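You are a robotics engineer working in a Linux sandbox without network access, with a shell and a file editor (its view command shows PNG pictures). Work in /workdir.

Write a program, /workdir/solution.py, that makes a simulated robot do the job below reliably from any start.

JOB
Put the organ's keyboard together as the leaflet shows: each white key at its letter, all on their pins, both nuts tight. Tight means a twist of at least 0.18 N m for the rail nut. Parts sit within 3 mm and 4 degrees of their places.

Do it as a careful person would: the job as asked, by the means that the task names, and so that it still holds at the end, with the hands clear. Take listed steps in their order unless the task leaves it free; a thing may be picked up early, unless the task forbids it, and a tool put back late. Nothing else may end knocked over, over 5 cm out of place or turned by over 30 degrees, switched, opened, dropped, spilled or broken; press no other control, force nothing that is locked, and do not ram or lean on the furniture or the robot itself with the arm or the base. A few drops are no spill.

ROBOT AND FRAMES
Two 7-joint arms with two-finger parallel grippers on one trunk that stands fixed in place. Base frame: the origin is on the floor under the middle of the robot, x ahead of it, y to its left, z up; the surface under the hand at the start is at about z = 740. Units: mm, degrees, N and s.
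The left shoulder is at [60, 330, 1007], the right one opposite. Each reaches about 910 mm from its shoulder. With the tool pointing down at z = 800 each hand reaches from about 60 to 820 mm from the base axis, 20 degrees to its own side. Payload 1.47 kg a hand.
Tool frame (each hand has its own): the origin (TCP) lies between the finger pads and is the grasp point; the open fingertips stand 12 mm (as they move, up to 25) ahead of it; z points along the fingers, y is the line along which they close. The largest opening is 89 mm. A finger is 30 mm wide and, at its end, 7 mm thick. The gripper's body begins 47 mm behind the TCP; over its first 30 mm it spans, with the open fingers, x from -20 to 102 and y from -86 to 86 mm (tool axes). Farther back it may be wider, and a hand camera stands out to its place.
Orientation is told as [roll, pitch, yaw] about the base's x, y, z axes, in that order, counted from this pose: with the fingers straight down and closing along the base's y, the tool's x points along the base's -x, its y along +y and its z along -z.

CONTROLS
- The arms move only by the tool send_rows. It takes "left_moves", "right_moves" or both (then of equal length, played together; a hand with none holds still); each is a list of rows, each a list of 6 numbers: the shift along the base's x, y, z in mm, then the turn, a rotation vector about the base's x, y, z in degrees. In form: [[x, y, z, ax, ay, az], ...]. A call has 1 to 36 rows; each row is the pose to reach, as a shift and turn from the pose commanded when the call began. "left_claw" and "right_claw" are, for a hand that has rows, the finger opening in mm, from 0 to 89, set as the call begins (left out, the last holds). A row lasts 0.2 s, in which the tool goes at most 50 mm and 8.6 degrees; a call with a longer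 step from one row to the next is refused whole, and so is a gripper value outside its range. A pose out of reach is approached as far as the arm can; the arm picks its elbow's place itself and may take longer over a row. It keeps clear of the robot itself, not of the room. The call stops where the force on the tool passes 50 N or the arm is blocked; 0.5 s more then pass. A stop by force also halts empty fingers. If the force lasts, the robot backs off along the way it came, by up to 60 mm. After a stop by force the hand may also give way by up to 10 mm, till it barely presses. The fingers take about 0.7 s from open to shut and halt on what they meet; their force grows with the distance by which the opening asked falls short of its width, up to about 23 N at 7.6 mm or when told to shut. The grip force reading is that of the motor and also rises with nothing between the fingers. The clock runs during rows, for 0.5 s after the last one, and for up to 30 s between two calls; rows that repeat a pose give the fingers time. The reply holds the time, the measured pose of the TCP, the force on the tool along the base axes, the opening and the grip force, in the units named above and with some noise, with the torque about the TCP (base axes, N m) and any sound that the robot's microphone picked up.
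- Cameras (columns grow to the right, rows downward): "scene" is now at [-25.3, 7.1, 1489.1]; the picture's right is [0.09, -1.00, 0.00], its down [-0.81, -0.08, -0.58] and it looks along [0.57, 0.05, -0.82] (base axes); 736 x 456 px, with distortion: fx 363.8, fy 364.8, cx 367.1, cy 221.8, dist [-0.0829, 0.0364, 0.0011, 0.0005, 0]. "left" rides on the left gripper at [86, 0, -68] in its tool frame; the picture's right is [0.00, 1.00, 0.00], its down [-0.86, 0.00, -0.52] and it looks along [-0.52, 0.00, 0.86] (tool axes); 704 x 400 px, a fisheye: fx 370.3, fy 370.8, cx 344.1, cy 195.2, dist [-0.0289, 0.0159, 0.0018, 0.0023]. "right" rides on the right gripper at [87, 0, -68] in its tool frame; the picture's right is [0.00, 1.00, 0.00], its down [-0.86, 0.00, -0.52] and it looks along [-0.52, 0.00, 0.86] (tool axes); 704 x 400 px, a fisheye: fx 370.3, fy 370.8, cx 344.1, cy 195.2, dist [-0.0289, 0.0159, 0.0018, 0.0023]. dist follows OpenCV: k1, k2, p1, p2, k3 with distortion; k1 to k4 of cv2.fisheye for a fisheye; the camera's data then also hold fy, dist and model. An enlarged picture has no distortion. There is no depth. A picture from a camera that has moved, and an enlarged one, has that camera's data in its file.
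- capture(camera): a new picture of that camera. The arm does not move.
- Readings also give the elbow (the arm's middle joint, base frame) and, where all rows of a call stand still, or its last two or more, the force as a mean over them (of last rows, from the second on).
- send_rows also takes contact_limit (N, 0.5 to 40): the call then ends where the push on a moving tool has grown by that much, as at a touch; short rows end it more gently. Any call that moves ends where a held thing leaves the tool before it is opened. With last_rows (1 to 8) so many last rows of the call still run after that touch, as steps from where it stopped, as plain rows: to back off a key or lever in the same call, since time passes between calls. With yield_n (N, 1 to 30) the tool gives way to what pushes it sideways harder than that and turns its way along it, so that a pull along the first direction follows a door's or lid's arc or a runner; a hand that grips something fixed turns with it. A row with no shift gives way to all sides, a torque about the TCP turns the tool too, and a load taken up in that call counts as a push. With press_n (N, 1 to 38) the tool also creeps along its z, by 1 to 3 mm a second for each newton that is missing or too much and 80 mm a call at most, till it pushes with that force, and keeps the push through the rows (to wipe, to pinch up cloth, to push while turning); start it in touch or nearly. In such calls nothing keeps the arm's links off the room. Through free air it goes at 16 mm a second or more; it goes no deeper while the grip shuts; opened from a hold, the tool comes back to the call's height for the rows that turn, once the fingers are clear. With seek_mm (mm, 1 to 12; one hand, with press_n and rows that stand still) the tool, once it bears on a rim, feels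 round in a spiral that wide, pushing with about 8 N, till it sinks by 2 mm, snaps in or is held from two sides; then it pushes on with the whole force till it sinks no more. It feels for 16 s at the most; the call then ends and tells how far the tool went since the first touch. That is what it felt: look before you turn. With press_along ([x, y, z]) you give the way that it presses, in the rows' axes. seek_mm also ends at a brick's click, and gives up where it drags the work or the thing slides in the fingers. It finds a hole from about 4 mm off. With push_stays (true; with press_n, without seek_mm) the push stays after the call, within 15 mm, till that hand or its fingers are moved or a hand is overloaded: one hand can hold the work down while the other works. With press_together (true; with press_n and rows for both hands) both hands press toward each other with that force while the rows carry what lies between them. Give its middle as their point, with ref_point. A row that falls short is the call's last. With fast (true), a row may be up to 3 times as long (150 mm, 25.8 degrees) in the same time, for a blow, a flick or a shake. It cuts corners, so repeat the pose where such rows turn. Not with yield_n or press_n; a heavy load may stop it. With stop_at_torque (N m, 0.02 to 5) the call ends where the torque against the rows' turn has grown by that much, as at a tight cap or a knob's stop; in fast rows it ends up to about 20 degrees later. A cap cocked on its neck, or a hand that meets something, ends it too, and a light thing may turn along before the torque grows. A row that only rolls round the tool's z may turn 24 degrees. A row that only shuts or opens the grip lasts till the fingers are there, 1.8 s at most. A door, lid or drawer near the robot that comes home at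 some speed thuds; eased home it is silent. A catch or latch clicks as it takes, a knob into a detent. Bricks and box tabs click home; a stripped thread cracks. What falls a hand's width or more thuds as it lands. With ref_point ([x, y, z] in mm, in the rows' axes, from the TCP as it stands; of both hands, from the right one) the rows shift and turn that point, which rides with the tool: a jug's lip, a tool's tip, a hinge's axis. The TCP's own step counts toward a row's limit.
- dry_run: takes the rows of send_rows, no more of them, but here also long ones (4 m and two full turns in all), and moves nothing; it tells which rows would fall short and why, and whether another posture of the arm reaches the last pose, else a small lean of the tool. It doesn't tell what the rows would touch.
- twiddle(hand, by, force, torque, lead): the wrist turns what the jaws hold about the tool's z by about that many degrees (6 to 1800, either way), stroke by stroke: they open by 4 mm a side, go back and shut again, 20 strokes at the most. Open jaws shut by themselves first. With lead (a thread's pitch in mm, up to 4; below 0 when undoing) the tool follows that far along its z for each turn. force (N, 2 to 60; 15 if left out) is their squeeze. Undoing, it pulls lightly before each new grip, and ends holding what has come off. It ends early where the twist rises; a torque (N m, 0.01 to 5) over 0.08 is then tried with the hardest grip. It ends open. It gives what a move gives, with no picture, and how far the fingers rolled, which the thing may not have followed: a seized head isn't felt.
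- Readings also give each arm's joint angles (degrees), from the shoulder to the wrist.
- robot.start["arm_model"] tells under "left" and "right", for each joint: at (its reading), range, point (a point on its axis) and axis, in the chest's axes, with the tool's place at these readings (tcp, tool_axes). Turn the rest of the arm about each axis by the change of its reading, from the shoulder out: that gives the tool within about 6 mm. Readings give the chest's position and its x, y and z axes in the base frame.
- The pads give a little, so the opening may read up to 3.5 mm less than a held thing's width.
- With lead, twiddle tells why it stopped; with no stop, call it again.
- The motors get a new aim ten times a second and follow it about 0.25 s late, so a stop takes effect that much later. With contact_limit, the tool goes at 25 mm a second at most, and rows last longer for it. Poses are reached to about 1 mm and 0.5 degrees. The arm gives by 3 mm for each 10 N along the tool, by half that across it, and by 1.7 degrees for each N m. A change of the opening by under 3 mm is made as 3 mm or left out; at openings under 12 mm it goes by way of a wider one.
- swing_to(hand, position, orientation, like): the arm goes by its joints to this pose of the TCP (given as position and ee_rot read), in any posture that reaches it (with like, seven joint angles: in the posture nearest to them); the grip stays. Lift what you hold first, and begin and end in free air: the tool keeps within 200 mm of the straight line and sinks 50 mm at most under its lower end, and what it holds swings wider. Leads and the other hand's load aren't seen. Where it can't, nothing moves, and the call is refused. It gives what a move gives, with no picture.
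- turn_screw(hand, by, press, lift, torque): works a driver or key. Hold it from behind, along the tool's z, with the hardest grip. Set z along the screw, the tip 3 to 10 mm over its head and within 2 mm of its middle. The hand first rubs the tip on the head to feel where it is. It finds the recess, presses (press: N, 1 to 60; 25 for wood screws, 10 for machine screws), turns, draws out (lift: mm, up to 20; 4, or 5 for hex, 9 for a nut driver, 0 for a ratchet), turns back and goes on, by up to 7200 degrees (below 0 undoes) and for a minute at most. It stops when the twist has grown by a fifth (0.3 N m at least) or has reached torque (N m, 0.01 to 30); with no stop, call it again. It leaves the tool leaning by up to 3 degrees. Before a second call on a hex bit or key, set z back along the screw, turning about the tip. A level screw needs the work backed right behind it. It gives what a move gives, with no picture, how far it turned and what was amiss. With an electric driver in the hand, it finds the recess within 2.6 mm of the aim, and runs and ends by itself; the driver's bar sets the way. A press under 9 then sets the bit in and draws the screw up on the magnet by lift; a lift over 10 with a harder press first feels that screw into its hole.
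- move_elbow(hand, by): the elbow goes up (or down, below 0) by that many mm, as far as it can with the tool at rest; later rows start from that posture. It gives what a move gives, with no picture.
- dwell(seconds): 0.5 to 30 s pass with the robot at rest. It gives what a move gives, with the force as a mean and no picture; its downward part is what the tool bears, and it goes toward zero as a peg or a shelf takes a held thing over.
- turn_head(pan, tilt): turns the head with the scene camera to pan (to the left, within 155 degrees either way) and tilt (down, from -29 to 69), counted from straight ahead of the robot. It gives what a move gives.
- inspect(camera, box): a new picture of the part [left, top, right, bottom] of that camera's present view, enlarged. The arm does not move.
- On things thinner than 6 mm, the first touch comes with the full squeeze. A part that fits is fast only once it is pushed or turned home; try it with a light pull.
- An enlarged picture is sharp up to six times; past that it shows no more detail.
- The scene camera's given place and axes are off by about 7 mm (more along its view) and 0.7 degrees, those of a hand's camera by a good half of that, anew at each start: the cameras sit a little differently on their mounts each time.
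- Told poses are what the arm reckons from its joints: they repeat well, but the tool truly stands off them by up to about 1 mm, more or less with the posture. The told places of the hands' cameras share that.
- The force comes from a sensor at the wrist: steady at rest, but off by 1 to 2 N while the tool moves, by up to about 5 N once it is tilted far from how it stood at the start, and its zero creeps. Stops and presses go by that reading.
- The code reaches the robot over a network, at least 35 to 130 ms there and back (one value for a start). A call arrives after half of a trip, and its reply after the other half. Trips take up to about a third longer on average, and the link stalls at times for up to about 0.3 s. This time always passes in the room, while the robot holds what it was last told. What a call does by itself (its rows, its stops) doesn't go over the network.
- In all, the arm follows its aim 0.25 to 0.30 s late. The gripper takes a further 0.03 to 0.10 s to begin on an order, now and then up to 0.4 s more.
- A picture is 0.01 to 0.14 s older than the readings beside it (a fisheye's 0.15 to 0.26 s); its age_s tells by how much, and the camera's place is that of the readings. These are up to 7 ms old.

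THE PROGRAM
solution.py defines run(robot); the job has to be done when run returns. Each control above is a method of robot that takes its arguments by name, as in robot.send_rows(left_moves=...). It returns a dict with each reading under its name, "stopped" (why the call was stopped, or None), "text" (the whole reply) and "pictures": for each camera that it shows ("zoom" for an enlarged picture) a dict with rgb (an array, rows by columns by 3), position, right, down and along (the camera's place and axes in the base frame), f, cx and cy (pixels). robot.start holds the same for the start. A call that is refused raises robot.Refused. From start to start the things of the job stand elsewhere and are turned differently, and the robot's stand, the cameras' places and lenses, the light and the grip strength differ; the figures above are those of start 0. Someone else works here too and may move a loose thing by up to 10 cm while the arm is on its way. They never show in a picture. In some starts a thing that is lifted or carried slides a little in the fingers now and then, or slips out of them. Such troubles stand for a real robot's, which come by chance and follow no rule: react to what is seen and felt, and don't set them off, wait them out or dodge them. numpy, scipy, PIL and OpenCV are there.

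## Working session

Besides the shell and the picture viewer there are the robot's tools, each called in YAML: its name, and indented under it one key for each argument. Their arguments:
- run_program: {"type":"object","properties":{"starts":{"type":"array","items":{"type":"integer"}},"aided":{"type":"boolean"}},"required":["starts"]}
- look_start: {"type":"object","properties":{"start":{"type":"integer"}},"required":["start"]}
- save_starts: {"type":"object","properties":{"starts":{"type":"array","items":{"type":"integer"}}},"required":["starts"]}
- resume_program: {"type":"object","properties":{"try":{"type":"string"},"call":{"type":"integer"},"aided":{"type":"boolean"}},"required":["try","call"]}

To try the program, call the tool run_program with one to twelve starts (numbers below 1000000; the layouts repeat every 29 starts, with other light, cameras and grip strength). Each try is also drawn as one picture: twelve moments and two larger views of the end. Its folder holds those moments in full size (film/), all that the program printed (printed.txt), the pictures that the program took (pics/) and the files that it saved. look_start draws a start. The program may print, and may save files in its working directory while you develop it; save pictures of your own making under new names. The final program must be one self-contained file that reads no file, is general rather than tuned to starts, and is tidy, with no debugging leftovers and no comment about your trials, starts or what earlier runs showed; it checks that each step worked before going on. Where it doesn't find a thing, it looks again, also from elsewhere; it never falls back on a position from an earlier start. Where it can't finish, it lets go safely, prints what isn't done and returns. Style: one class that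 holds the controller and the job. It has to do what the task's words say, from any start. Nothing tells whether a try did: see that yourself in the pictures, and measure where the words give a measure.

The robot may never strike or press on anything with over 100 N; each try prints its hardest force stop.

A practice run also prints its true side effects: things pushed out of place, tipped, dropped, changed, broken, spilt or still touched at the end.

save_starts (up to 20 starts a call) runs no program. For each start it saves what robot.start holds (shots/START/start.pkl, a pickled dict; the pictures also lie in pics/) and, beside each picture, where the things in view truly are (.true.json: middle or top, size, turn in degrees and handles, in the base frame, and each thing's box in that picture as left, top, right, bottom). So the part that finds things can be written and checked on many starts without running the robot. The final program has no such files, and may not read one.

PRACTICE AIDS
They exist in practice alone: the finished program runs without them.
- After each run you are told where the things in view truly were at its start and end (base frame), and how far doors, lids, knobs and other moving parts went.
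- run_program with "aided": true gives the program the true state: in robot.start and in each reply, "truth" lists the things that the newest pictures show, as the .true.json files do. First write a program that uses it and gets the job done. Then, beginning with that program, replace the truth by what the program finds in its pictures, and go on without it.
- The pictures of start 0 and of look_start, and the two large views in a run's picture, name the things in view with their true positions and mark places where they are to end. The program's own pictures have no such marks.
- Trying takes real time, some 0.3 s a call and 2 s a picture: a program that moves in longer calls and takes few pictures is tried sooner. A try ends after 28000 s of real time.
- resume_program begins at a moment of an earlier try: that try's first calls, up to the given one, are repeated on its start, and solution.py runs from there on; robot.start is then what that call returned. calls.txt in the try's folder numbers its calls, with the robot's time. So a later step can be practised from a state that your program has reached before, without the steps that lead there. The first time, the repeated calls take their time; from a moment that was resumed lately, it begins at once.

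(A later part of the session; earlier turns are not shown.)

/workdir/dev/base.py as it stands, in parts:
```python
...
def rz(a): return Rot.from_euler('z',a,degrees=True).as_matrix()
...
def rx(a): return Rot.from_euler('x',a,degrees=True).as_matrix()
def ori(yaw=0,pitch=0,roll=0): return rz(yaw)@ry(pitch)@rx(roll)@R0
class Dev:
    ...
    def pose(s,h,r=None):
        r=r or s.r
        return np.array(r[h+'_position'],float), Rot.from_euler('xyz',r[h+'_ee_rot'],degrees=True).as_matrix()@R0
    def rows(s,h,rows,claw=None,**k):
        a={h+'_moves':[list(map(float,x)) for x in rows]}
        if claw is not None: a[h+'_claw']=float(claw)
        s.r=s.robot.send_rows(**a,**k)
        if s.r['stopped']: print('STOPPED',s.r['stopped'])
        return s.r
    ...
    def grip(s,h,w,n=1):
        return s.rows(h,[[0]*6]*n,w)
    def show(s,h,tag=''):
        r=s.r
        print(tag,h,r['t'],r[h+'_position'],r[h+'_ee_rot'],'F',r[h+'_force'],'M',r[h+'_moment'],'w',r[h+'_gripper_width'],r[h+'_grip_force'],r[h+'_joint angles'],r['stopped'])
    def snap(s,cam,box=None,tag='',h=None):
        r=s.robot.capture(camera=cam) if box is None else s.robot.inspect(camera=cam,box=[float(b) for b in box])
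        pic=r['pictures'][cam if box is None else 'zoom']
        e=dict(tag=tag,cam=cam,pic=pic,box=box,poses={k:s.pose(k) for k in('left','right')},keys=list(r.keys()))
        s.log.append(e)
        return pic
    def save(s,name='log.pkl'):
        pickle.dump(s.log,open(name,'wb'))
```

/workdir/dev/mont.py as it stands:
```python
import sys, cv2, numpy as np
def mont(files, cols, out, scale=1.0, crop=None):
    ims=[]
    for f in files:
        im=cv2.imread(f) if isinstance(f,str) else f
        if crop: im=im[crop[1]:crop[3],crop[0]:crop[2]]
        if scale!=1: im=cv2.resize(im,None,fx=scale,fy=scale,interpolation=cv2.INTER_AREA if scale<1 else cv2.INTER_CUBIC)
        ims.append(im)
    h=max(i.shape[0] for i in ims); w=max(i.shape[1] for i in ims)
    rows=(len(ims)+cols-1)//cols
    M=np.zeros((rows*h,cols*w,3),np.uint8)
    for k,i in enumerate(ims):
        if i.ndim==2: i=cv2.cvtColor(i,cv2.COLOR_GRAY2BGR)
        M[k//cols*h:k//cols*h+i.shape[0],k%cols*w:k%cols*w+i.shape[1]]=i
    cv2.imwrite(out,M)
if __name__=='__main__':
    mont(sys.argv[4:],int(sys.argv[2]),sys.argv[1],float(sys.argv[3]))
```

View /workdir/tmp/m1.png

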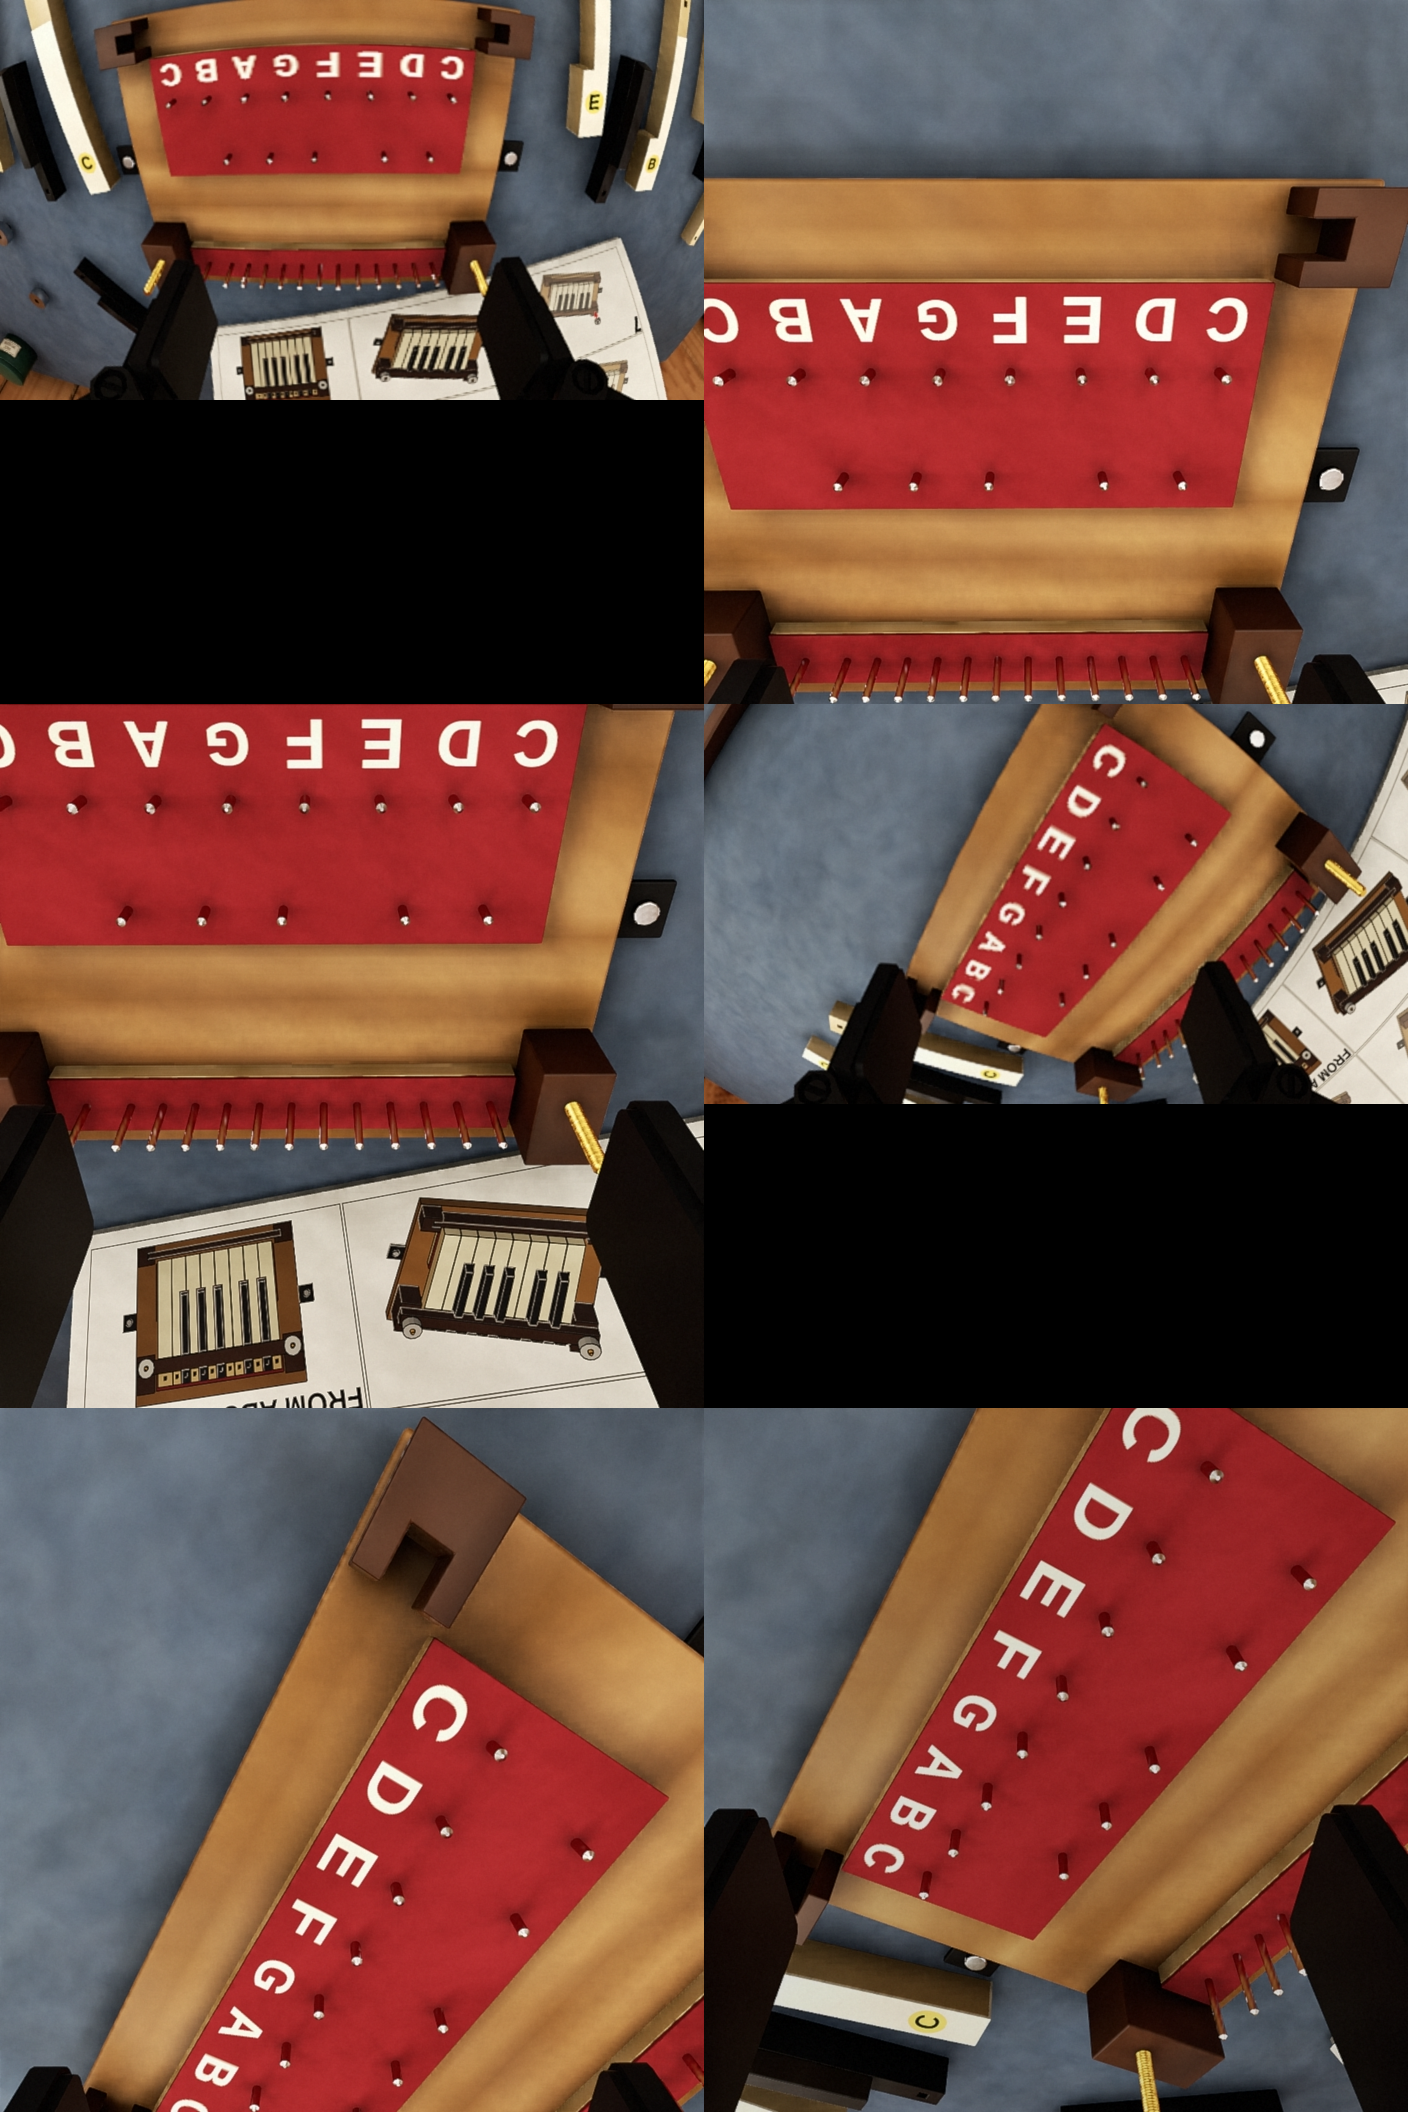

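View /workdir/tmp/m2.png

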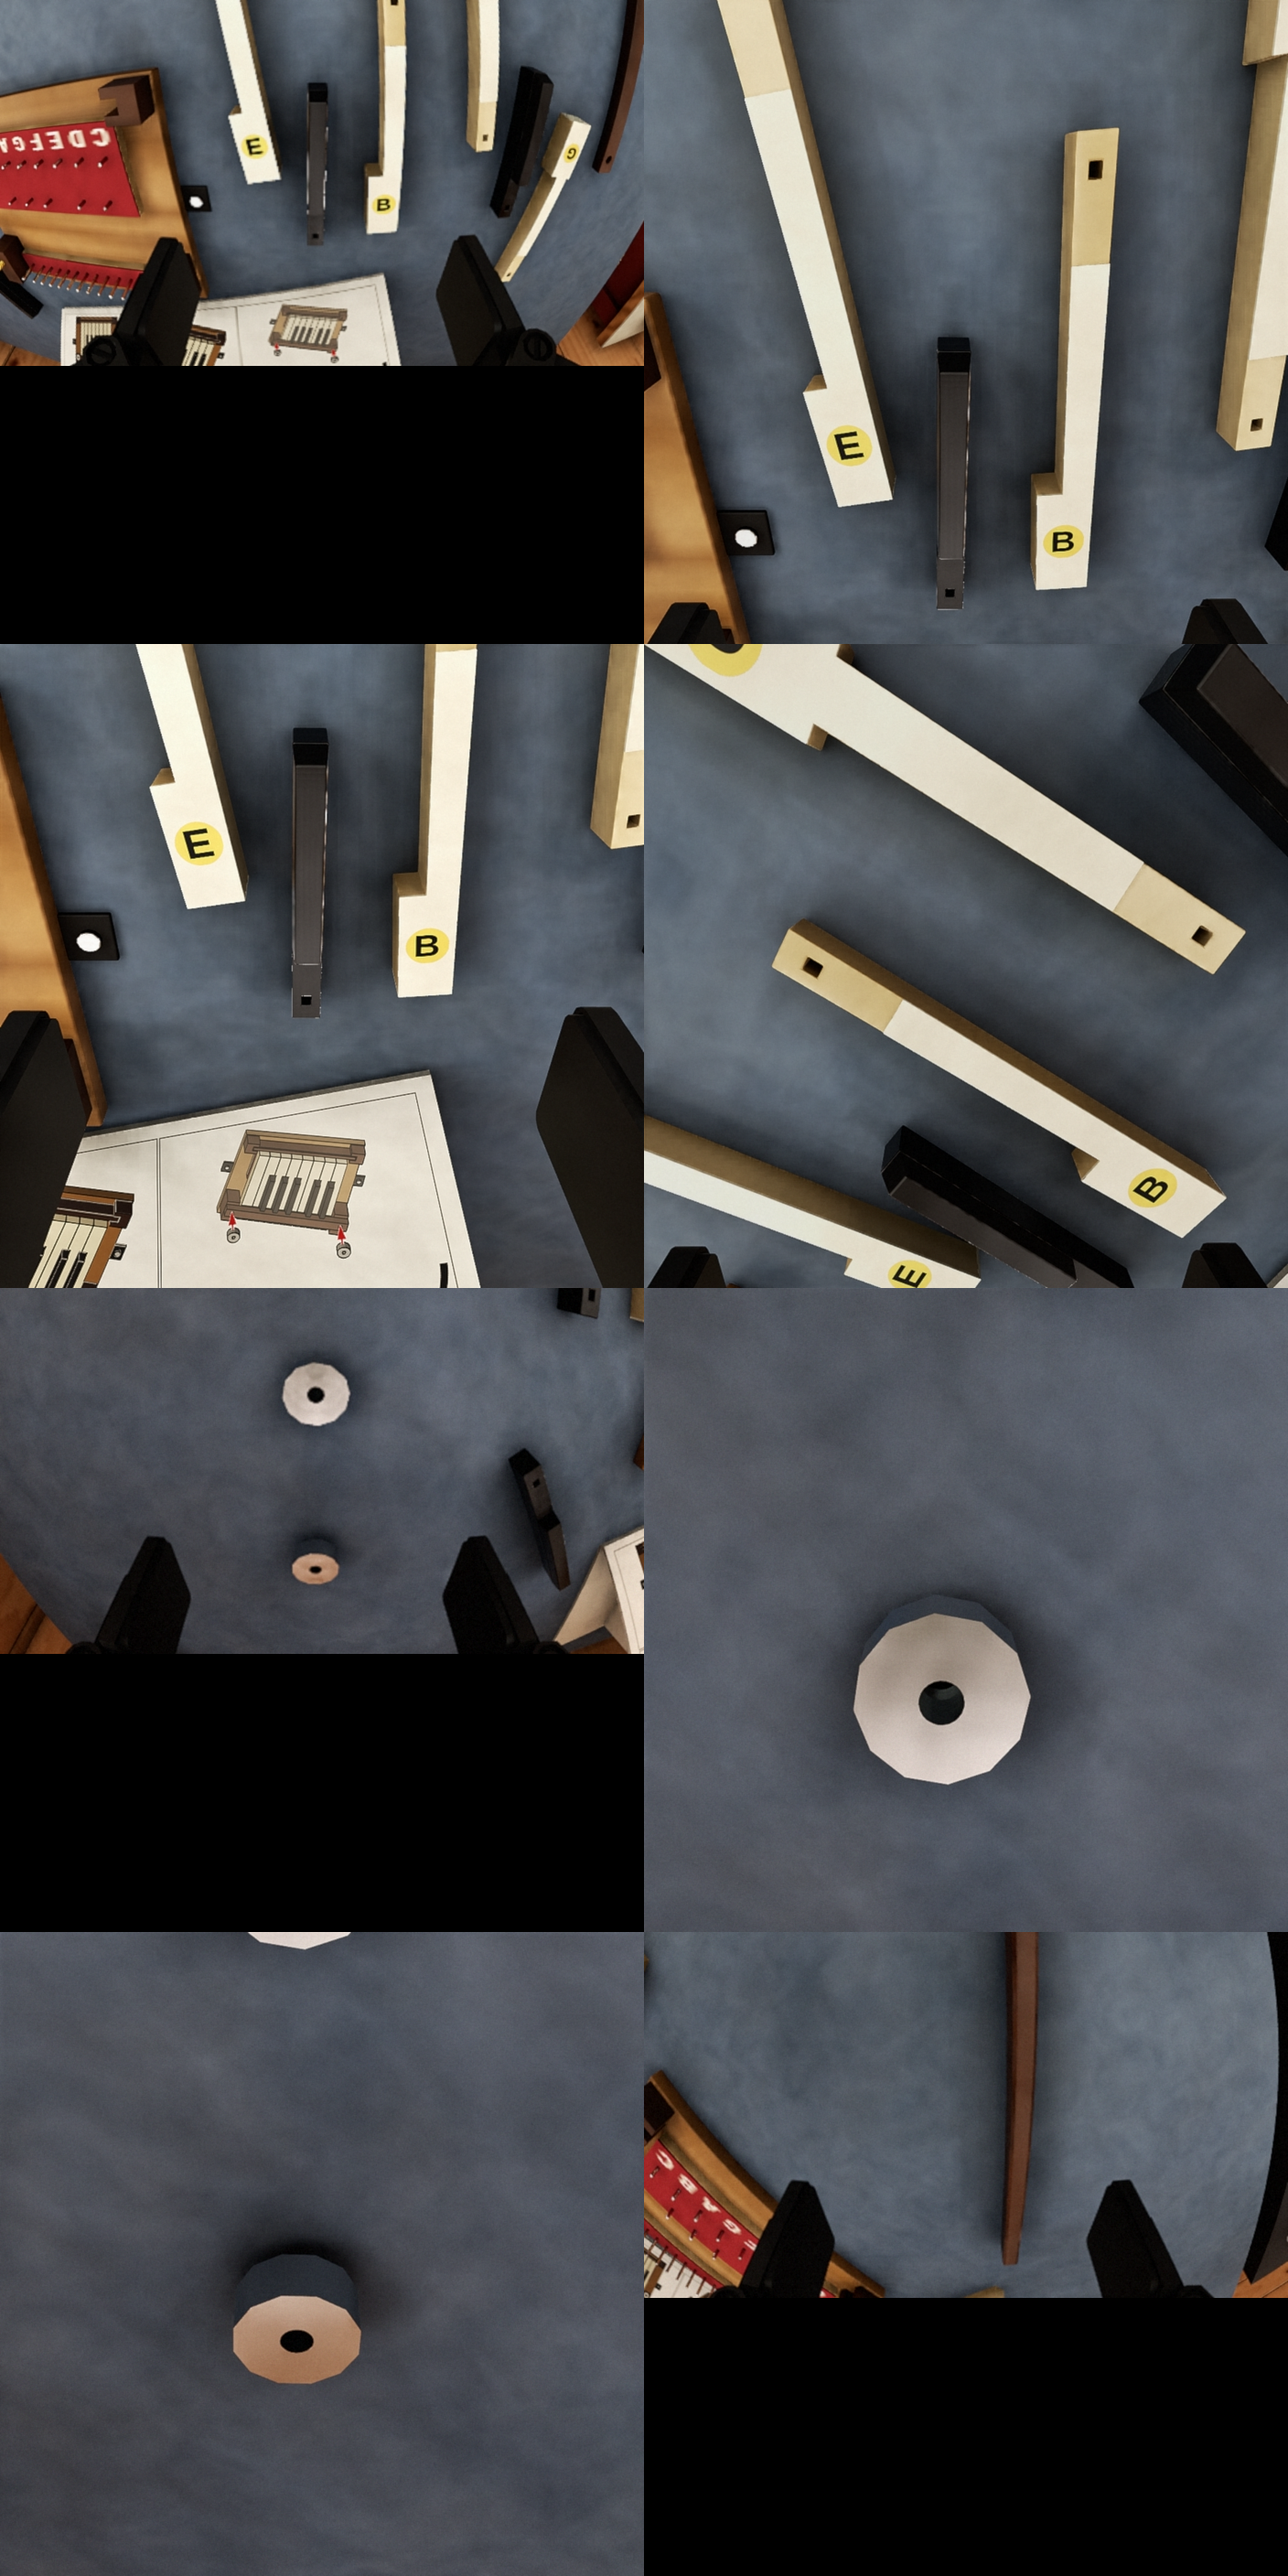

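```bash
cd /workdir; cat > dev/cam.py <<'EOF'
import numpy as np, cv2, pickle
from scipy.spatial.transform import Rotation as Rot
def axes(p): 
    R=np.array([p['right'],p['down'],p['along']],float).T
    u,s,vt=np.linalg.svd(R); return u@vt
def proj_c(p,X):
    x=X[...,0]/X[...,2]; y=X[...,1]/X[...,2]
    m=p.get('model'); fy=p.get('fy',p['f'])
    if m=='fisheye':
        r=np.hypot(X[...,0],X[...,1])+1e-12; th=np.arctan2(r,X[...,2]); k=p['dist']
        td=th*(1+k[0]*th**2+k[1]*th**4+k[2]*th**6+k[3]*th**8); x=X[...,0]/r*td; y=X[...,1]/r*td
    elif m=='radial':
        k1,k2,p1,p2,k3=p['dist']; r2=x*x+y*y; g=1+k1*r2+k2*r2**2+k3*r2**3
        x,y=x*g+2*p1*x*y+p2*(r2+2*x*x), y*g+p1*(r2+2*y*y)+2*p2*x*y
    return np.stack([p['f']*x+p['cx'],fy*y+p['cy']],-1)
def proj(p,X,pos=None,R=None):
    pos=np.array(p['position']) if pos is None else pos; R=axes(p) if R is None else R
    return proj_c(p,(np.asarray(X,float)-pos)@R)
def rays_c(p,uv):
    uv=np.asarray(uv,float).reshape(-1,1,2); K=np.array([[p['f'],0,p['cx']],[0,p.get('fy',p['f']),p['cy']],[0,0,1]])
    m=p.get('model')
    if m=='fisheye': q=cv2.fisheye.undistortPoints(uv,K,np.array(p['dist'],float))
    elif m=='radial': q=cv2.undistortPoints(uv,K,np.array(p['dist'],float))
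    else: q=cv2.undistortPoints(uv,K,None)
    return np.c_[q.reshape(-1,2),np.ones(len(q))]
def onplane(p,uv,z,pos=None,R=None):
    pos=np.array(p['position']) if pos is None else pos; R=axes(p) if R is None else R
    d=rays_c(p,uv)@R.T
    return pos+d*((z-pos[2])/d[:,2])[:,None]
def ortho(p,z,x0,x1,y0,y1,res,pos=None,R=None):
    "top view: up = +x, left = +y"
    X,Y=np.meshgrid(np.arange(x1,x0,-res),np.arange(y1,y0,-res),indexing='ij')
    uv=proj(p,np.stack([X,Y,np.full_like(X,z,dtype=float)],-1),pos,R).astype(np.float32)
    return cv2.remap(p['rgb'],uv[...,0],uv[...,1],cv2.INTER_CUBIC)
EOF
python3 - <<'EOF'
import sys; sys.path.insert(0,'dev')
from cam import *
np.set_printoptions(precision=4,suppress=True,linewidth=200)
L=pickle.load(open('runs/004_start0/log.pkl','rb'))
for e in L[:9]+L[-4:]:
    p=e['pic']; P,R=e['poses'][e['cam']]
    print(e['tag'],e['box'],p['f'],p['cx'],p['cy'],p['rgb'].shape,(p['position']-P)@R,(R.T@axes(p)).T.ravel(),p['age_s'])
# organ location over layouts
for s in range(20):
    st=pickle.load(open(f'shots/{s}/start.pkl','rb')); p=st['pictures']['scene']
    im=p['rgb'].astype(float)
    m=((im[...,0]>2.6*im[...,1])&(im[...,2]>0.85*im[...,1])&(im[...,0]>50)).astype(np.uint8)
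    m=cv2.morphologyEx(m,cv2.MORPH_CLOSE,np.ones((3,3)))
    n,lab,stt,c=cv2.connectedComponentsWithStats(m); k=1+np.argmax(stt[1:,4])
    v,u=np.nonzero(lab==k); X=onplane(p,np.c_[u,v],760)
    r=cv2.minAreaRect(X[:,:2].astype(np.float32))
    import json
    T={}
    for cc in ['scene','left','right']:
        for t in json.load(open(f'shots/{s}/pics/000_{cc}.true.json'))['things']: T[(t['name'],tuple(t['centre']))]=t
    far=[(n.split()[0],int(min(np.hypot(c[0]-60,c[1]-330),np.hypot(c[0]-60,c[1]+330)))) for (n,c) in T]
    print(s,np.round(r[0]),np.round(r[1]),round((r[2]+45)%90-45),[f for f in sorted(far,key=lambda a:-a[1]) if f[1]>690])
EOF
```

```text
o0 None 370.3 344.1 195.2 (400, 704, 3) [ 85.8   0.4 -68.5] [-0.0002  1.      0.0007 -0.8564  0.0002 -0.5163 -0.5163 -0.0007  0.8564] 0.169
o0 [176, 0, 528, 200] 602.8 332.7 544.3 (704, 704, 3) [ 85.9   0.4 -68.3] [-0.0003  1.      0.0005 -0.8566  0.0001 -0.5159 -0.5159 -0.0006  0.8566] 0.182
o0 [176, 130, 528, 330] 642.9 333.0 279.0 (704, 704, 3) [ 85.9   0.3 -68.2] [-0.0002  1.      0.0007 -0.8566  0.0001 -0.5159 -0.5159 -0.0007  0.8566] 0.162
o1 None 370.3 344.1 195.2 (400, 704, 3) [ 85.5789   0.2592 -68.7508] [-0.      1.      0.0011 -0.8565  0.0005 -0.5161 -0.5161 -0.0009  0.8565] 0.175
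o1 [176, 0, 528, 200] 602.8 332.7 544.3 (704, 704, 3) [ 85.6786   0.2588 -68.951 ] [ 0.      1.      0.001  -0.8563  0.0005 -0.5165 -0.5165 -0.0008  0.8563] 0.175
o1 [176, 130, 528, 330] 642.9 333.0 279.0 (704, 704, 3) [ 85.5784   0.2581 -69.0508] [ 0.0001  1.      0.0009 -0.8561  0.0006 -0.5168 -0.5168 -0.0008  0.8561] 0.178
o2 None 370.3 344.1 195.2 (400, 704, 3) [ 85.7574   0.8699 -68.5472] [ 0.001   1.      0.0011 -0.8563  0.0014 -0.5164 -0.5164 -0.0004  0.8563] 0.164
o2 [176, 0, 528, 200] 602.8 332.7 544.3 (704, 704, 3) [ 85.7576   0.8695 -68.4472] [ 0.0009  1.      0.0011 -0.8565  0.0014 -0.5161 -0.5161 -0.0005  0.8565] 0.167
o2 [176, 130, 528, 330] 642.9 333.0 279.0 (704, 704, 3) [ 85.8002   0.9597 -68.3469] [ 0.0011  1.      0.0011 -0.8565  0.0015 -0.5161 -0.5161 -0.0004  0.8565] 0.17
nut None 370.3 344.1 195.2 (400, 704, 3) [ 86.781   -1.     -68.2516] [ 0.0006  1.      0.0012 -0.8566  0.0011 -0.5159 -0.5159 -0.0007  0.8566] 0.241
nut [234, 20, 474, 160] 954.4 320.1 655.7 (704, 704, 3) [ 86.781   -1.     -68.2516] [ 0.0006  1.      0.0011 -0.8567  0.0011 -0.5159 -0.5159 -0.0007  0.8567] 0.234
nut [234, 200, 474, 340] 983.0 320.5 132.1 (704, 704, 3) [ 86.7812  -1.     -68.1516] [ 0.0005  1.      0.0011 -0.8567  0.001  -0.5158 -0.5158 -0.0007  0.8567] 0.248
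strip None 370.3 344.1 195.2 (400, 704, 3) [ 87.5911  -0.569  -68.0011] [ 0.0002  1.      0.0004 -0.8565  0.0003 -0.5161 -0.5161 -0.0002  0.8565] 0.242
0 [616. -44.] [184.  68.] 0 [('rail', 772), ('black', 756)]
1 [628.  57.] [ 69. 182.] 0 [('rail', 863), ('white', 731), ('hold-down', 729)]
2 [626. 107.] [187.  71.] -1 [('rail', 799), ('black', 726)]
3 [628.  45.] [ 75. 187.] 1 [('rail', 817), ('hold-down', 746), ('black', 730)]
4 [634. -61.] [190.  73.] 0 [('rail', 810), ('hold-down', 760), ('black', 728), ('white', 716)]
5 [635.  67.] [190.  72.] -2 [('hold-down', 694)]
6 [615. -45.] [ 74. 186.] 0 [('rail', 770), ('hold-down', 724)]
7 [613. 143.] [ 70. 186.] 1 [('black', 729)]
8 [633. 145.] [189.  75.] -1 [('hold-down', 753), ('black', 716), ('rail', 708)]
9 [637.  96.] [ 74. 189.] 1 [('black', 834), ('rail', 781), ('hold-down', 715)]
10 [618. 138.] [ 73. 186.] 0 [('rail', 849), ('black', 752), ('hold-down', 744)]
11 [607. -14.] [ 73. 186.] 0 [('rail', 807), ('black', 736)]
12 [619.  58.] [ 73. 187.] 0 [('rail', 795), ('white', 709), ('black', 695)]
13 [622.  12.] [ 71. 186.] 0 [('hold-down', 808), ('rail', 712), ('black', 693)]
14 [628. -64.] [185.  70.] 0 [('rail', 766), ('black', 713)]
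15 [628.  53.] [185.  69.] -1 [('rail', 849), ('hold-down', 718)]
16 [636. 157.] [188.  74.] -1 [('hold-down', 853), ('black', 701)]
17 [621.  -0.] [185.  69.] 0 [('rail', 847), ('hold-down', 842), ('white', 707)]
18 [633.  62.] [187.  71.] -1 [('hold-down', 750), ('black', 708), ('rail', 704)]
19 [624.  54.] [ 73. 185.] 0 [('hold-down', 784), ('black', 696)]
```

```bash
cd /workdir; cat > dev/ba1.py <<'EOF'
import sys; sys.path.insert(0,'dev')
from cam import *
from scipy.optimize import least_squares
from scipy import ndimage as ndi
np.set_printoptions(precision=2,suppress=True,linewidth=200)
L=pickle.load(open('runs/004_start0/log.pkl','rb'))
V=[e for e in L if e['tag'][0]=='o' and e['box'] is not None and e['tag']!='o6']
# blobs: bright things inside the red felt
for e in V:
    p=e['pic']; im=p['rgb'].astype(float)
    red=(im[...,0]>2.0*im[...,1])&(im[...,2]>0.8*im[...,1])&(im[...,0]>50)
    g=im[...,1]
    lab,n=ndi.label(red); k=1+np.argmax(np.bincount(lab.ravel())[1:]); F=ndi.binary_fill_holes(lab==k)
    H=F&~(lab==k); lab,n=ndi.label(H)
    B=[]
    for i in range(1,n+1):
        m=lab==i
        if m.sum()<25: continue
        m2=ndi.binary_dilation(m,iterations=2)
        lo=np.median(g[F&~H]); hi=np.percentile(g[m],70)
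        w=(g>(lo+hi)/2)*m2 if m.sum()>200 else m*1.0
        c=ndi.center_of_mass(w); B.append((c[1],c[0],m.sum()))
    e['B']=np.array(B)
    X=onplane(p,e['B'][:,:2],760)
    print(e['tag'],len(B)); 
    e['X']=X
    if e is V[1]: print(np.c_[X,e['B'][:,2]])
pickle.dump(V,open('tmp/V.pkl','wb'))
EOF
python3 dev/ba1.py
```

```text
o0 20
o0 19
[[ 594.26  -36.83  760.   1122.  ]
 [ 593.08  -13.49  760.   1392.  ]
 [ 593.15   10.    760.   1717.  ]
 [ 593.19   34.03  760.   1047.  ]
 [ 593.33 -109.89  760.   1745.  ]
 [ 592.78  -86.3   760.   1158.  ]
 [ 593.15  -61.83  760.   1121.  ]
 [ 612.9   -13.72  760.    104.  ]
 [ 612.94   11.14  760.     94.  ]
 [ 613.24  -88.7   760.     98.  ]
 [ 613.07  -38.69  760.    102.  ]
 [ 613.01   36.13  760.     98.  ]
 [ 613.3  -113.95  760.    109.  ]
 [ 613.13  -63.51  760.     97.  ]
 [ 653.52   -3.69  760.     78.  ]
 [ 653.91 -105.08  760.     83.  ]
 [ 653.79  -76.3   760.     85.  ]
 [ 653.72  -47.7   760.     82.  ]
 [ 653.45   25.94  760.     75.  ]]
o1 19
o1 5
o2 15
o2 14
o3 20
o3 17
o4 18
o4 21
o5 17
o5 19
```

```bash
cd /workdir; cat > dev/ba2.py <<'EOF'
import sys; sys.path.insert(0,'dev')
from cam import *
from scipy.optimize import least_squares
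np.set_printoptions(precision=2,suppress=True,linewidth=200)
V=pickle.load(open('tmp/V.pkl','rb'))
yc=-49.5
P0=[[593,yc+84-24*i,760] for i in range(8)]+[[611,yc+82-23.5*i,769] for i in range(8)]+[[648,y,769] for y in(21,-6.5,-48,-75,-102)]
P0=np.array(P0,float)
obs=[]
for k,e in enumerate(V):
    p=e['pic']
    for b in e['B']:
        idx=range(8) if b[2]>450 else range(8,21)
        X=onplane(p,b[:2],760 if b[2]>450 else 769)[0]
        d=[np.linalg.norm(P0[i]-X) for i in idx]; i=list(idx)[np.argmin(d)]
        if min(d)<8: obs.append((k,i,b[0],b[1]))
obs=np.array(obs); print(len(obs))
tags=sorted(set(e['tag'] for e in V))
def cams(x):
    out=[]
    for e in V:
        R=axes(e['pic']); j=tags.index(e['tag']); d=x[6+6*j:12+6*j]
        out.append((e['pic']['position']+R@x[:3]+d[:3], Rot.from_rotvec(d[3:],degrees=True).as_matrix()@R@Rot.from_rotvec(x[3:6],degrees=True).as_matrix()))
    return out
n=6+6*len(tags)
def res(x):
    P=x[n:].reshape(-1,3); C=cams(x); r=[]
    for k,e in enumerate(V):
        o=obs[obs[:,0]==k]
        r.append((proj(e['pic'],P[o[:,1].astype(int)],*C[k])-o[:,2:]).ravel()/0.7)
    r.append(x[:3]/3); r.append(x[3:6]/0.4); r.append((x[6:n].reshape(-1,6)/[.3,.3,.3,.05,.05,.05]).ravel())
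    return np.concatenate(r)
s=least_squares(res,np.r_[np.zeros(n),P0.ravel()],loss='soft_l1')
x=s.x; print('he',x[:6]); print(x[6:n].reshape(-1,6)); print(x[n:].reshape(-1,3)); print(np.median(abs(s.fun)))
cov=np.linalg.inv(s.jac.T@s.jac); print(np.sqrt(np.diag(cov))[:6],np.sqrt(np.diag(cov))[n:n+3])
for e,c in zip(V,cams(x)): e['cam2']=c
pickle.dump((V,x[:6]),open('tmp/V2.pkl','wb'))
EOF
python3 dev/ba2.py
```

```text
204
he [-2.03  0.95  3.1  -0.08  0.42  0.43]
[[ 0.02 -0.02  0.2  -0.   -0.01 -0.  ]
 [ 0.06  0.15 -0.15  0.02 -0.   -0.01]
 [ 0.2  -0.09 -0.14  0.01 -0.02 -0.01]
 [-0.11  0.15  0.04 -0.    0.01  0.03]
 [-0.02 -0.4   0.04 -0.02 -0.   -0.01]
 [-0.13  0.08  0.02 -0.    0.02  0.02]]
[[ 595.65   33.37  760.94]
 [ 595.59    9.51  760.93]
 [ 595.43  -13.76  761.06]
 [ 596.51  -36.75  761.19]
 [ 595.11  -61.3   761.33]
 [ 594.64  -85.26  761.48]
 [ 595.08 -108.27  761.58]
 [ 595.05 -131.46  761.57]
 [ 612.68   32.47  770.08]
 [ 612.57    8.89  770.07]
 [ 612.51  -14.74  770.14]
 [ 612.45  -38.32  770.19]
 [ 612.29  -61.79  770.38]
 [ 612.18  -85.35  770.45]
 [ 612.   -108.84  770.71]
 [ 611.76 -132.19  771.46]
 [ 650.89   22.7   770.09]
 [ 650.74   -5.38  770.26]
 [ 650.58  -46.86  770.32]
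 [ 650.42  -73.67  770.55]
 [ 650.36 -100.58  770.48]]
0.30736438642993646
[0.7  1.03 1.33 0.13 0.18 0.21] [0.48 0.47 1.97]
```

```bash
cd /workdir; cat >> dev/base.py <<'EOF'
SH={'left':np.array([60,330,1007.]),'right':np.array([60,-330,1007.])}
def unit(v): return v/np.linalg.norm(v)
def outward(h,p,z):
    F=p-247*z-SH[h]; a=F@z; b=F-a*z
    return unit(b), np.hypot(a,np.linalg.norm(b)-76)
def twist(h,p,R):
    n,_=outward(h,p,R[:,2]); return np.degrees(np.arctan2(np.cross(n,R[:,0])@R[:,2],n@R[:,0]))
def frame(h,p,z,t):
    n,_=outward(h,p,z); x=Rot.from_rotvec(z*t,degrees=True).apply(n); return np.c_[x,np.cross(z,x),z]
def go(s,h,p,R=None,claw=None,step=40,hold=1,**k):
    p=np.array(p,float); p0,Ra=s.pose(h); R=Ra if R is None else R
    t0=twist(h,p0,Ra); j=s.r[h+'_joint angles'][6]*(-1 if h=='left' else 1); t0+=360*round((j-t0)/360)
    t1=twist(h,p,R)
    if abs(t1)>165 and abs(t1-t0)>180 and abs(t0)>100: t1-=360*np.sign(t1)
    if outward(h,p,R[:,2])[1]>648: print('far',p,outward(h,p,R[:,2])[1])
    def at(u):
        q=p0+(p-p0)*u; return q,frame(h,q,unit(Ra[:,2]*(1-u)+R[:,2]*u),t0+(t1-t0)*u)
    n=max(1,int(np.ceil(np.linalg.norm(p-p0)/step)))
    while True:
        P=[at(i/n) for i in range(n+1)]
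        if max(np.degrees(Rot.from_matrix(b[1]@a[1].T).magnitude()) for a,b in zip(P,P[1:]))<8.2: break
        n+=1
    P=P[1:]+[P[-1]]*hold
    while P:
        c,P=P[:18],P[18:]
        p0,Ra=s.pose(h)
        s.rows(h,[np.r_[q-p0,Rot.from_matrix(Q@Ra.T).as_rotvec(degrees=True)] for q,Q in c],claw,**k)
        if s.r['stopped']: break
    return s.r
Dev.go=go
def zoomat(s,cam,X,size,tag=''):
    pic=s.cams[cam]
    if cam!='scene':
        p,R=s.pose(cam); pos=p+R@np.array([86,0,-68.]); A=R@np.array([[0,1,0],[-.8565,0,-.516],[-.516,0,.8565]]).T
    else: pos=np.array(pic['position']); A=axes(pic)
    u,v=proj(pic,np.array(X,float),pos,A); H,W=pic['rgb'].shape[:2]
    b=[max(0,u-size/2),max(0,v-size*.3),min(W,u+size/2),min(H,v+size*.3)]
    return s.snap(cam,b,tag)
Dev.zoomat=zoomat
EOF
cat > dev/e2.py <<'EOF'
def run(robot):
    d=Dev(robot); d.cams=robot.start['pictures']
    h='left'
    # finger length by touch
    for w in (89,30,13):
        d.go(h,(430,200,790),ori(20),claw=w,hold=3); d.show(h)
        d.snap(h,[100,200,604,400],tag=f'fing{w}')
        d.go(h,(430,200,740),step=2,contact_limit=2); d.show(h,'touch'); 
    print(d.r['text'])
    d.go(h,(430,200,850))
    # E key, camera outward
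    c=np.array([549,133.,0]); a=rz(9)@np.array([1.,0,0])
    g=c+a*0; 
    d.go(h,g+[0,0,820],ori(189),claw=40); d.show(h)
    d.snap(h,tag='preE')
    d.go(h,g+[0,0,773],step=10); d.show(h)
    d.grip(h,0); d.show(h,'grip')
    d.go(h,g+[0,0,850]); d.show(h)
    d.snap(h,tag='inE'); d.snap(h,[100,0,604,400],tag='inE')
    d.go(h,(430,150,1000),ori(189)); d.show(h)
    d.zoomat('scene',(430,150,980),150,'E')
    d.go(h,(430,100,1000),rz(-20)@rx(-60)@ori(180)); d.show(h)
    d.zoomat('scene',(430,90,1000),150,'E')
    d.go(h,(430,50,1000),rz(-20)@rx(-120)@ori(180)); d.show(h)
    d.zoomat('scene',(430,30,1010),150,'E')
    p,R=d.pose(h)
    d.zoomat('scene',p+R@[60,0,33],65,'E');d.zoomat('scene',p+R@[-70,0,33],65,'E')
    d.go(h,(430,150,1000),rz(-20)@rx(-60)@ori(180)); d.show(h)
    d.go(h,g+[0,0,850],ori(189)); d.show(h)
    d.go(h,g+[0,0,773],step=10); d.grip(h,30);d.go(h,g+[0,0,850])
    g=np.array([632,181.,0])
    d.go(h,g+[0,0,820],ori(179),claw=30); d.show(h)
    d.snap(h,tag='preK')
    d.go(h,g+[0,0,784],step=10); d.show(h)
    d.grip(h,0); d.show(h,'grip')
    d.go(h,g+[0,0,900]); d.show(h)
    d.go(h,(430,100,1000),rz(-20)@rx(-60)@ori(180)); d.show(h)
    d.zoomat('scene',(430,90,1000),110,'K')
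    d.go(h,(430,50,1000),rz(-20)@rx(-120)@ori(180)); d.show(h)
    d.zoomat('scene',(430,30,1010),110,'K')
    d.go(h,(430,150,1000),rz(-20)@rx(-60)@ori(180)); d.show(h)
    d.go(h,(600,0,900),ori(180)); d.show(h)
    d.snap(h,tag='inK'); d.snap(h,[100,0,604,400],tag='inK')
    d.save()
EOF
cat dev/cam.py dev/base.py dev/e2.py > solution.py
```

```text
(no output)
```

run_program:
  starts: [0]

```text
start 0: the program ran to its end; ended at 64 s after 45 calls; force stops 0; side effects: keys black is still touched; picture: runs/005_start0/film.png
truly, at the start (base frame, mm): white organ key middle [570.0, -332.0, 749.0], turned -99.0 degrees; black organ key middle [610.0, 332.0, 754.0], turned -88.0 degrees; white organ key middle [526.0, 284.0, 749.0], turned -81.0 degrees; black organ key middle [632.0, 181.0, 754.0], turned -91.0 degrees; white organ key middle [549.0, 133.0, 749.0], turned 99.0 degrees; white organ key middle [605.0, -539.0, 749.0], turned 150.0 degrees; black organ key middle [627.0, -282.0, 754.0], turned -87.0 degrees; white organ key middle [668.0, 375.0, 749.0], turned -96.0 degrees; black organ key middle [615.0, -385.0, 754.0], turned -88.0 degrees; white organ key middle [582.0, -425.0, 749.0], turned -87.0 degrees; black organ key middle [813.0, -255.0, 754.0], turned 127.0 degrees; white organ key middle [593.0, 224.0, 749.0], turned 94.0 degrees; wide organ key middle [593.0, -229.0, 749.0], turned 98.0 degrees; front strip middle [380.0, -37.0, 751.0], turned -117.0 degrees; hold-down rail middle [505.0, 438.0, 746.0], turned 4.0 degrees; rail nut middle [829.0, -398.0, 748.0], turned -107.0 degrees
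truly, at the end (base frame, mm): white organ key middle [570.0, -332.0, 749.0], turned -99.0 degrees; black organ key middle [610.0, 332.0, 754.0], turned -88.0 degrees; white organ key middle [526.0, 284.0, 749.0], turned -81.0 degrees; black organ key middle [598.0, 0.0, 870.0], turned -90.0 degrees; white organ key middle [549.0, 129.0, 749.0], turned 99.0 degrees; white organ key middle [605.0, -539.0, 749.0], turned 150.0 degrees; black organ key middle [627.0, -282.0, 754.0], turned -87.0 degrees; white organ key middle [668.0, 375.0, 749.0], turned -96.0 degrees; black organ key middle [615.0, -385.0, 754.0], turned -88.0 degrees; white organ key middle [582.0, -425.0, 749.0], turned -87.0 degrees; black organ key middle [813.0, -255.0, 754.0], turned 127.0 degrees; white organ key middle [593.0, 224.0, 749.0], turned 94.0 degrees; wide organ key middle [593.0, -229.0, 749.0], turned 98.0 degrees; front strip middle [380.0, -37.0, 751.0], turned -117.0 degrees; hold-down rail middle [505.0, 438.0, 746.0], turned 4.0 degrees; rail nut middle [829.0, -398.0, 748.0], turned -107.0 degrees
.9, 114.3, -1.2, 44.0, 31.6] None
 left 27.2 [549.3, 133.4, 773.3] [-0.1, 0.0, -171.2] F [0.2, -0.1, 0.2] M [0.01, 0.03, 0.0] w 39.2 0.0 [20.3, 27.2, 1.8, 115.1, -1.5, 37.7, 31.8] None
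grip left 28.2 [549.3, 133.3, 773.4] [-0.1, 0.1, -171.2] F [0.4, 0.0, 0.4] M [0.01, 0.02, -0.01] w 13.2 23.0 [20.3, 27.2, 1.8, 115.1, -1.5, 37.7, 31.8] None
 left 29.4 [548.9, 133.2, 849.4] [0.2, 0.0, -171.1] F [0.4, -0.2, -0.3] M [0.02, 0.06, 0.0] w 13.2 22.8 [19.9, 18.8, 2.1, 113.1, -0.7, 48.0, 31.3] None
 left 31.4 [430.1, 149.6, 1000.2] [-0.1, 0.1, -171.2] F [0.3, 0.0, -0.3] M [-0.01, 0.05, 0.0] w 13.2 23.1 [21.4, -12.3, 4.3, 124.4, 0.8, 67.8, 34.1] None
 left 34.2 [430.5, 100.0, 1000.2] [60.0, 0.0, 160.1] F [-1.9, -1.6, 2.5] M [0.49, -0.23, 0.11] w 13.2 23.4 [19.4, 0.7, -14.9, 124.7, 57.2, 84.2, -37.9] None
 left 36.9 [429.8, 50.4, 999.8] [120.0, -0.2, 160.0] F [-1.4, -3.1, 5.4] M [0.49, -0.03, -0.1] w 13.2 23.1 [11.1, 35.5, -7.0, 120.8, 92.1, 126.7, -61.8] None
 left 39.7 [429.7, 149.8, 1000.2] [60.1, 0.0, 159.9] F [-1.7, -1.6, 2.6] M [0.51, -0.21, 0.08] w 13.2 23.0 [16.2, 0.7, -18.9, 124.3, 53.3, 89.5, -41.0] None
 left 42.3 [549.4, 132.2, 849.6] [0.1, 0.0, -171.1] F [0.2, -0.2, -0.2] M [0.02, 0.03, -0.01] w 13.2 22.7 [37.6, 19.7, -16.8, 112.8, 7.6, 48.4, 25.6] None
 left 48.2 [632.1, 182.2, 819.4] [0.1, -0.2, 178.9] F [0.4, 0.2, 0.3] M [-0.04, 0.05, -0.01] w 30.4 0.1 [26.1, 33.5, -13.9, 96.8, 10.0, 51.1, 7.0] None
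 left 49.9 [632.1, 180.3, 784.2] [0.1, -0.2, 178.9] F [0.2, 0.0, 0.4] M [0.0, 0.04, 0.0] w 30.4 0.0 [25.7, 36.9, -12.9, 97.6, 10.8, 46.9, 6.7] None
grip left 51.1 [632.0, 180.3, 784.3] [0.1, -0.1, 178.9] F [0.0, 0.2, 0.4] M [-0.04, 0.0, 0.0] w 11.2 23.3 [25.7, 36.9, -13.0, 97.6, 10.8, 46.9, 6.7] None
 left 52.5 [631.9, 181.4, 900.1] [0.1, -0.2, 178.9] F [0.2, -0.2, -0.1] M [0.04, 0.02, -0.01] w 11.2 22.3 [26.2, 27.3, -14.3, 92.3, 7.5, 61.5, 8.7] None
 left 55.0 [430.3, 99.6, 999.9] [60.0, 0.2, 160.5] F [-1.7, -1.6, 2.5] M [0.51, -0.21, 0.09] w 11.2 23.3 [11.5, 0.4, -6.9, 125.2, 57.5, 83.6, -38.0] None
 left 57.7 [430.1, 50.0, 1000.3] [120.1, 0.2, 159.7] F [-1.2, -2.9, 5.5] M [0.51, -0.07, -0.11] w 11.2 22.8 [6.2, 35.5, -1.5, 120.2, 90.0, 124.3, -62.0] None
 left 60.4 [430.5, 149.8, 999.9] [60.1, 0.0, 160.1] F [-1.8, -1.7, 2.6] M [0.51, -0.23, 0.1] w 11.2 23.1 [10.0, 0.8, -12.6, 124.3, 53.3, 89.3, -41.0] None
 left 63.1 [599.4, 0.2, 899.9] [-0.2, -0.1, -179.9] F [0.4, -0.1, -0.1] M [0.0, 0.06, 0.0] w 11.2 23.1 [39.0, 35.9, -10.5, 78.5, 6.5, 66.5, 27.9] None
```

```bash
cd /workdir; head -32 runs/005_start0/printed.txt | cut -c1-220; cat > dev/lg.py <<'EOF'
import sys,pickle; sys.path.insert(0,'/workdir/dev')
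from mont import mont
import cv2
def load(run): return pickle.load(open(f'/workdir/runs/{run}/log.pkl','rb'))
if __name__=='__main__':
    L=load(sys.argv[1])
    if len(sys.argv)==2:
        for i,e in enumerate(L): print(i,e['tag'],e['cam'],e['pic']['rgb'].shape,round(e['pic']['f']))
    else:
        mont([L[int(i)]['pic']['rgb'][...,::-1].copy() for i in sys.argv[4:]],int(sys.argv[2]),'/workdir/tmp/m.png',float(sys.argv[3]))
EOF
python3 dev/lg.py 005_start0; python3 dev/lg.py 005_start0 2 0.9 6 7 8 9 10 12 13
```

```text
 left 2.8 [430.0, 200.7, 790.1] [-0.1, -0.2, 20.2] F [0.1, 0.0, 0.0] M [-0.01, 0.02, -0.01] w 88.8 0.1 [5.8, 4.9, 13.2, 145.2, -2.3, 29.9, -138.8] None
STOPPED stopped in row 4 (left hand): the force on the tool changed by as much as was asked; the commanded pose now lies on the row's line, as far along as the tool got
touch left 8.4 [430.2, 200.0, 752.2] [0.0, -0.1, 20.2] F [0.5, 0.0, 0.5] M [0.0, 0.05, 0.0] w 88.8 0.1 [6.5, 11.9, 12.0, 145.3, -6.4, 23.1, -135.8] stopped in row 4 (left hand): the force on the tool changed by as much a
 left 9.8 [429.9, 200.3, 789.9] [0.1, 0.3, 20.1] F [0.2, -0.2, 0.0] M [0.02, 0.02, -0.01] w 29.6 0.0 [5.3, 5.2, 13.8, 144.8, -2.2, 30.4, -139.0] None
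STOPPED stopped in row 15 (left hand): the force on the tool changed by as much as was asked; the commanded pose now lies on the row's line, as far along as the tool got
touch left 13.4 [429.8, 200.0, 764.7] [0.1, 0.3, 20.1] F [0.3, -0.1, 0.3] M [0.0, 0.05, 0.0] w 29.6 0.1 [5.6, 9.6, 13.1, 145.0, -4.7, 25.9, -137.1] stopped in row 15 (left hand): the force on the tool changed by as much 
 left 14.8 [430.0, 200.2, 789.6] [0.0, -0.2, 19.6] F [0.2, 0.0, 0.0] M [0.0, 0.03, -0.01] w 13.6 0.0 [5.0, 5.1, 14.0, 145.1, -2.6, 29.8, -139.1] None
STOPPED stopped in row 15 (left hand): the force on the tool changed by as much as was asked; the commanded pose now lies on the row's line, as far along as the tool got
touch left 18.4 [430.2, 199.9, 765.1] [0.0, -0.2, 19.6] F [0.0, 0.0, 0.6] M [-0.01, -0.01, 0.0] w 13.2 0.1 [5.4, 9.5, 13.3, 145.3, -5.3, 25.4, -137.1] stopped in row 15 (left hand): the force on the tool changed by as mu
t: 18.4
left_position: [430.2, 199.9, 765.1]
left_ee_rot: [0.0, -0.2, 19.6]
left_force: [0.0, 0.0, 0.6]
left_moment: [-0.01, -0.01, 0.0]
left_gripper_width: 13.2
left_grip_force: 0.1
left_joint angles: [5.4, 9.5, 13.3, 145.3, -5.3, 25.4, -137.1]
left_elbow: [157.0, 308.9, 1287.9]
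right_position: [464.6, -474.7, 1034.0]
right_ee_rot: [0.0, -0.1, 0.0]
right_force: [0.4, 0.2, 0.1]
right_moment: [-0.03, 0.06, 0.0]
right_gripper_width: 88.8
right_grip_force: 0.1
right_joint angles: [-65.9, -13.2, 41.8, 116.1, 9.2, 74.0, 152.6]
right_elbow: [79.9, -288.9, 1300.9]
left joints allow a turn about the tool's z of: [40.0, -360.0]
chest position: [0.0, -0.0, 1007.1]
chest axes: [[1.0, 0.0, 0.0], [0.0, 1.0, 0.0], [0.0, 0.0, 1.0]]
head pan, tilt: [5.3, 54.8]
stopped in row 15 (left hand): the force on the tool changed by as much as was asked; the commanded pose now lies on the row's line, as far along as the tool got
 left 25.4 [548.6, 133.3, 820.5] [-0.1, 0.0, -171.1] F [0.1, 0.3, 0.0] M [-0.05, 0.01, 0.0] w 39.2 0.1 [20.2, 21.7, 1.9, 114.3, -1.2, 44.0, 31.6] None
0 fing89 left (704, 704, 3) 370
1 fing30 left (704, 704, 3) 370
2 fing13 left (704, 704, 3) 370
3 preE left (400, 704, 3) 370
4 inE left (400, 704, 3) 370
5 inE left (704, 704, 3) 370
6 E scene (454, 736, 3) 1759
7 E scene (454, 736, 3) 1766
8 E scene (454, 736, 3) 1767
9 E scene (454, 736, 3) 4087
10 E scene (454, 736, 3) 4114
11 preK left (400, 704, 3) 370
12 K scene (454, 736, 3) 2414
13 K scene (454, 736, 3) 2416
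14 inK left (400, 704, 3) 370
15 inK left (704, 704, 3) 370
```

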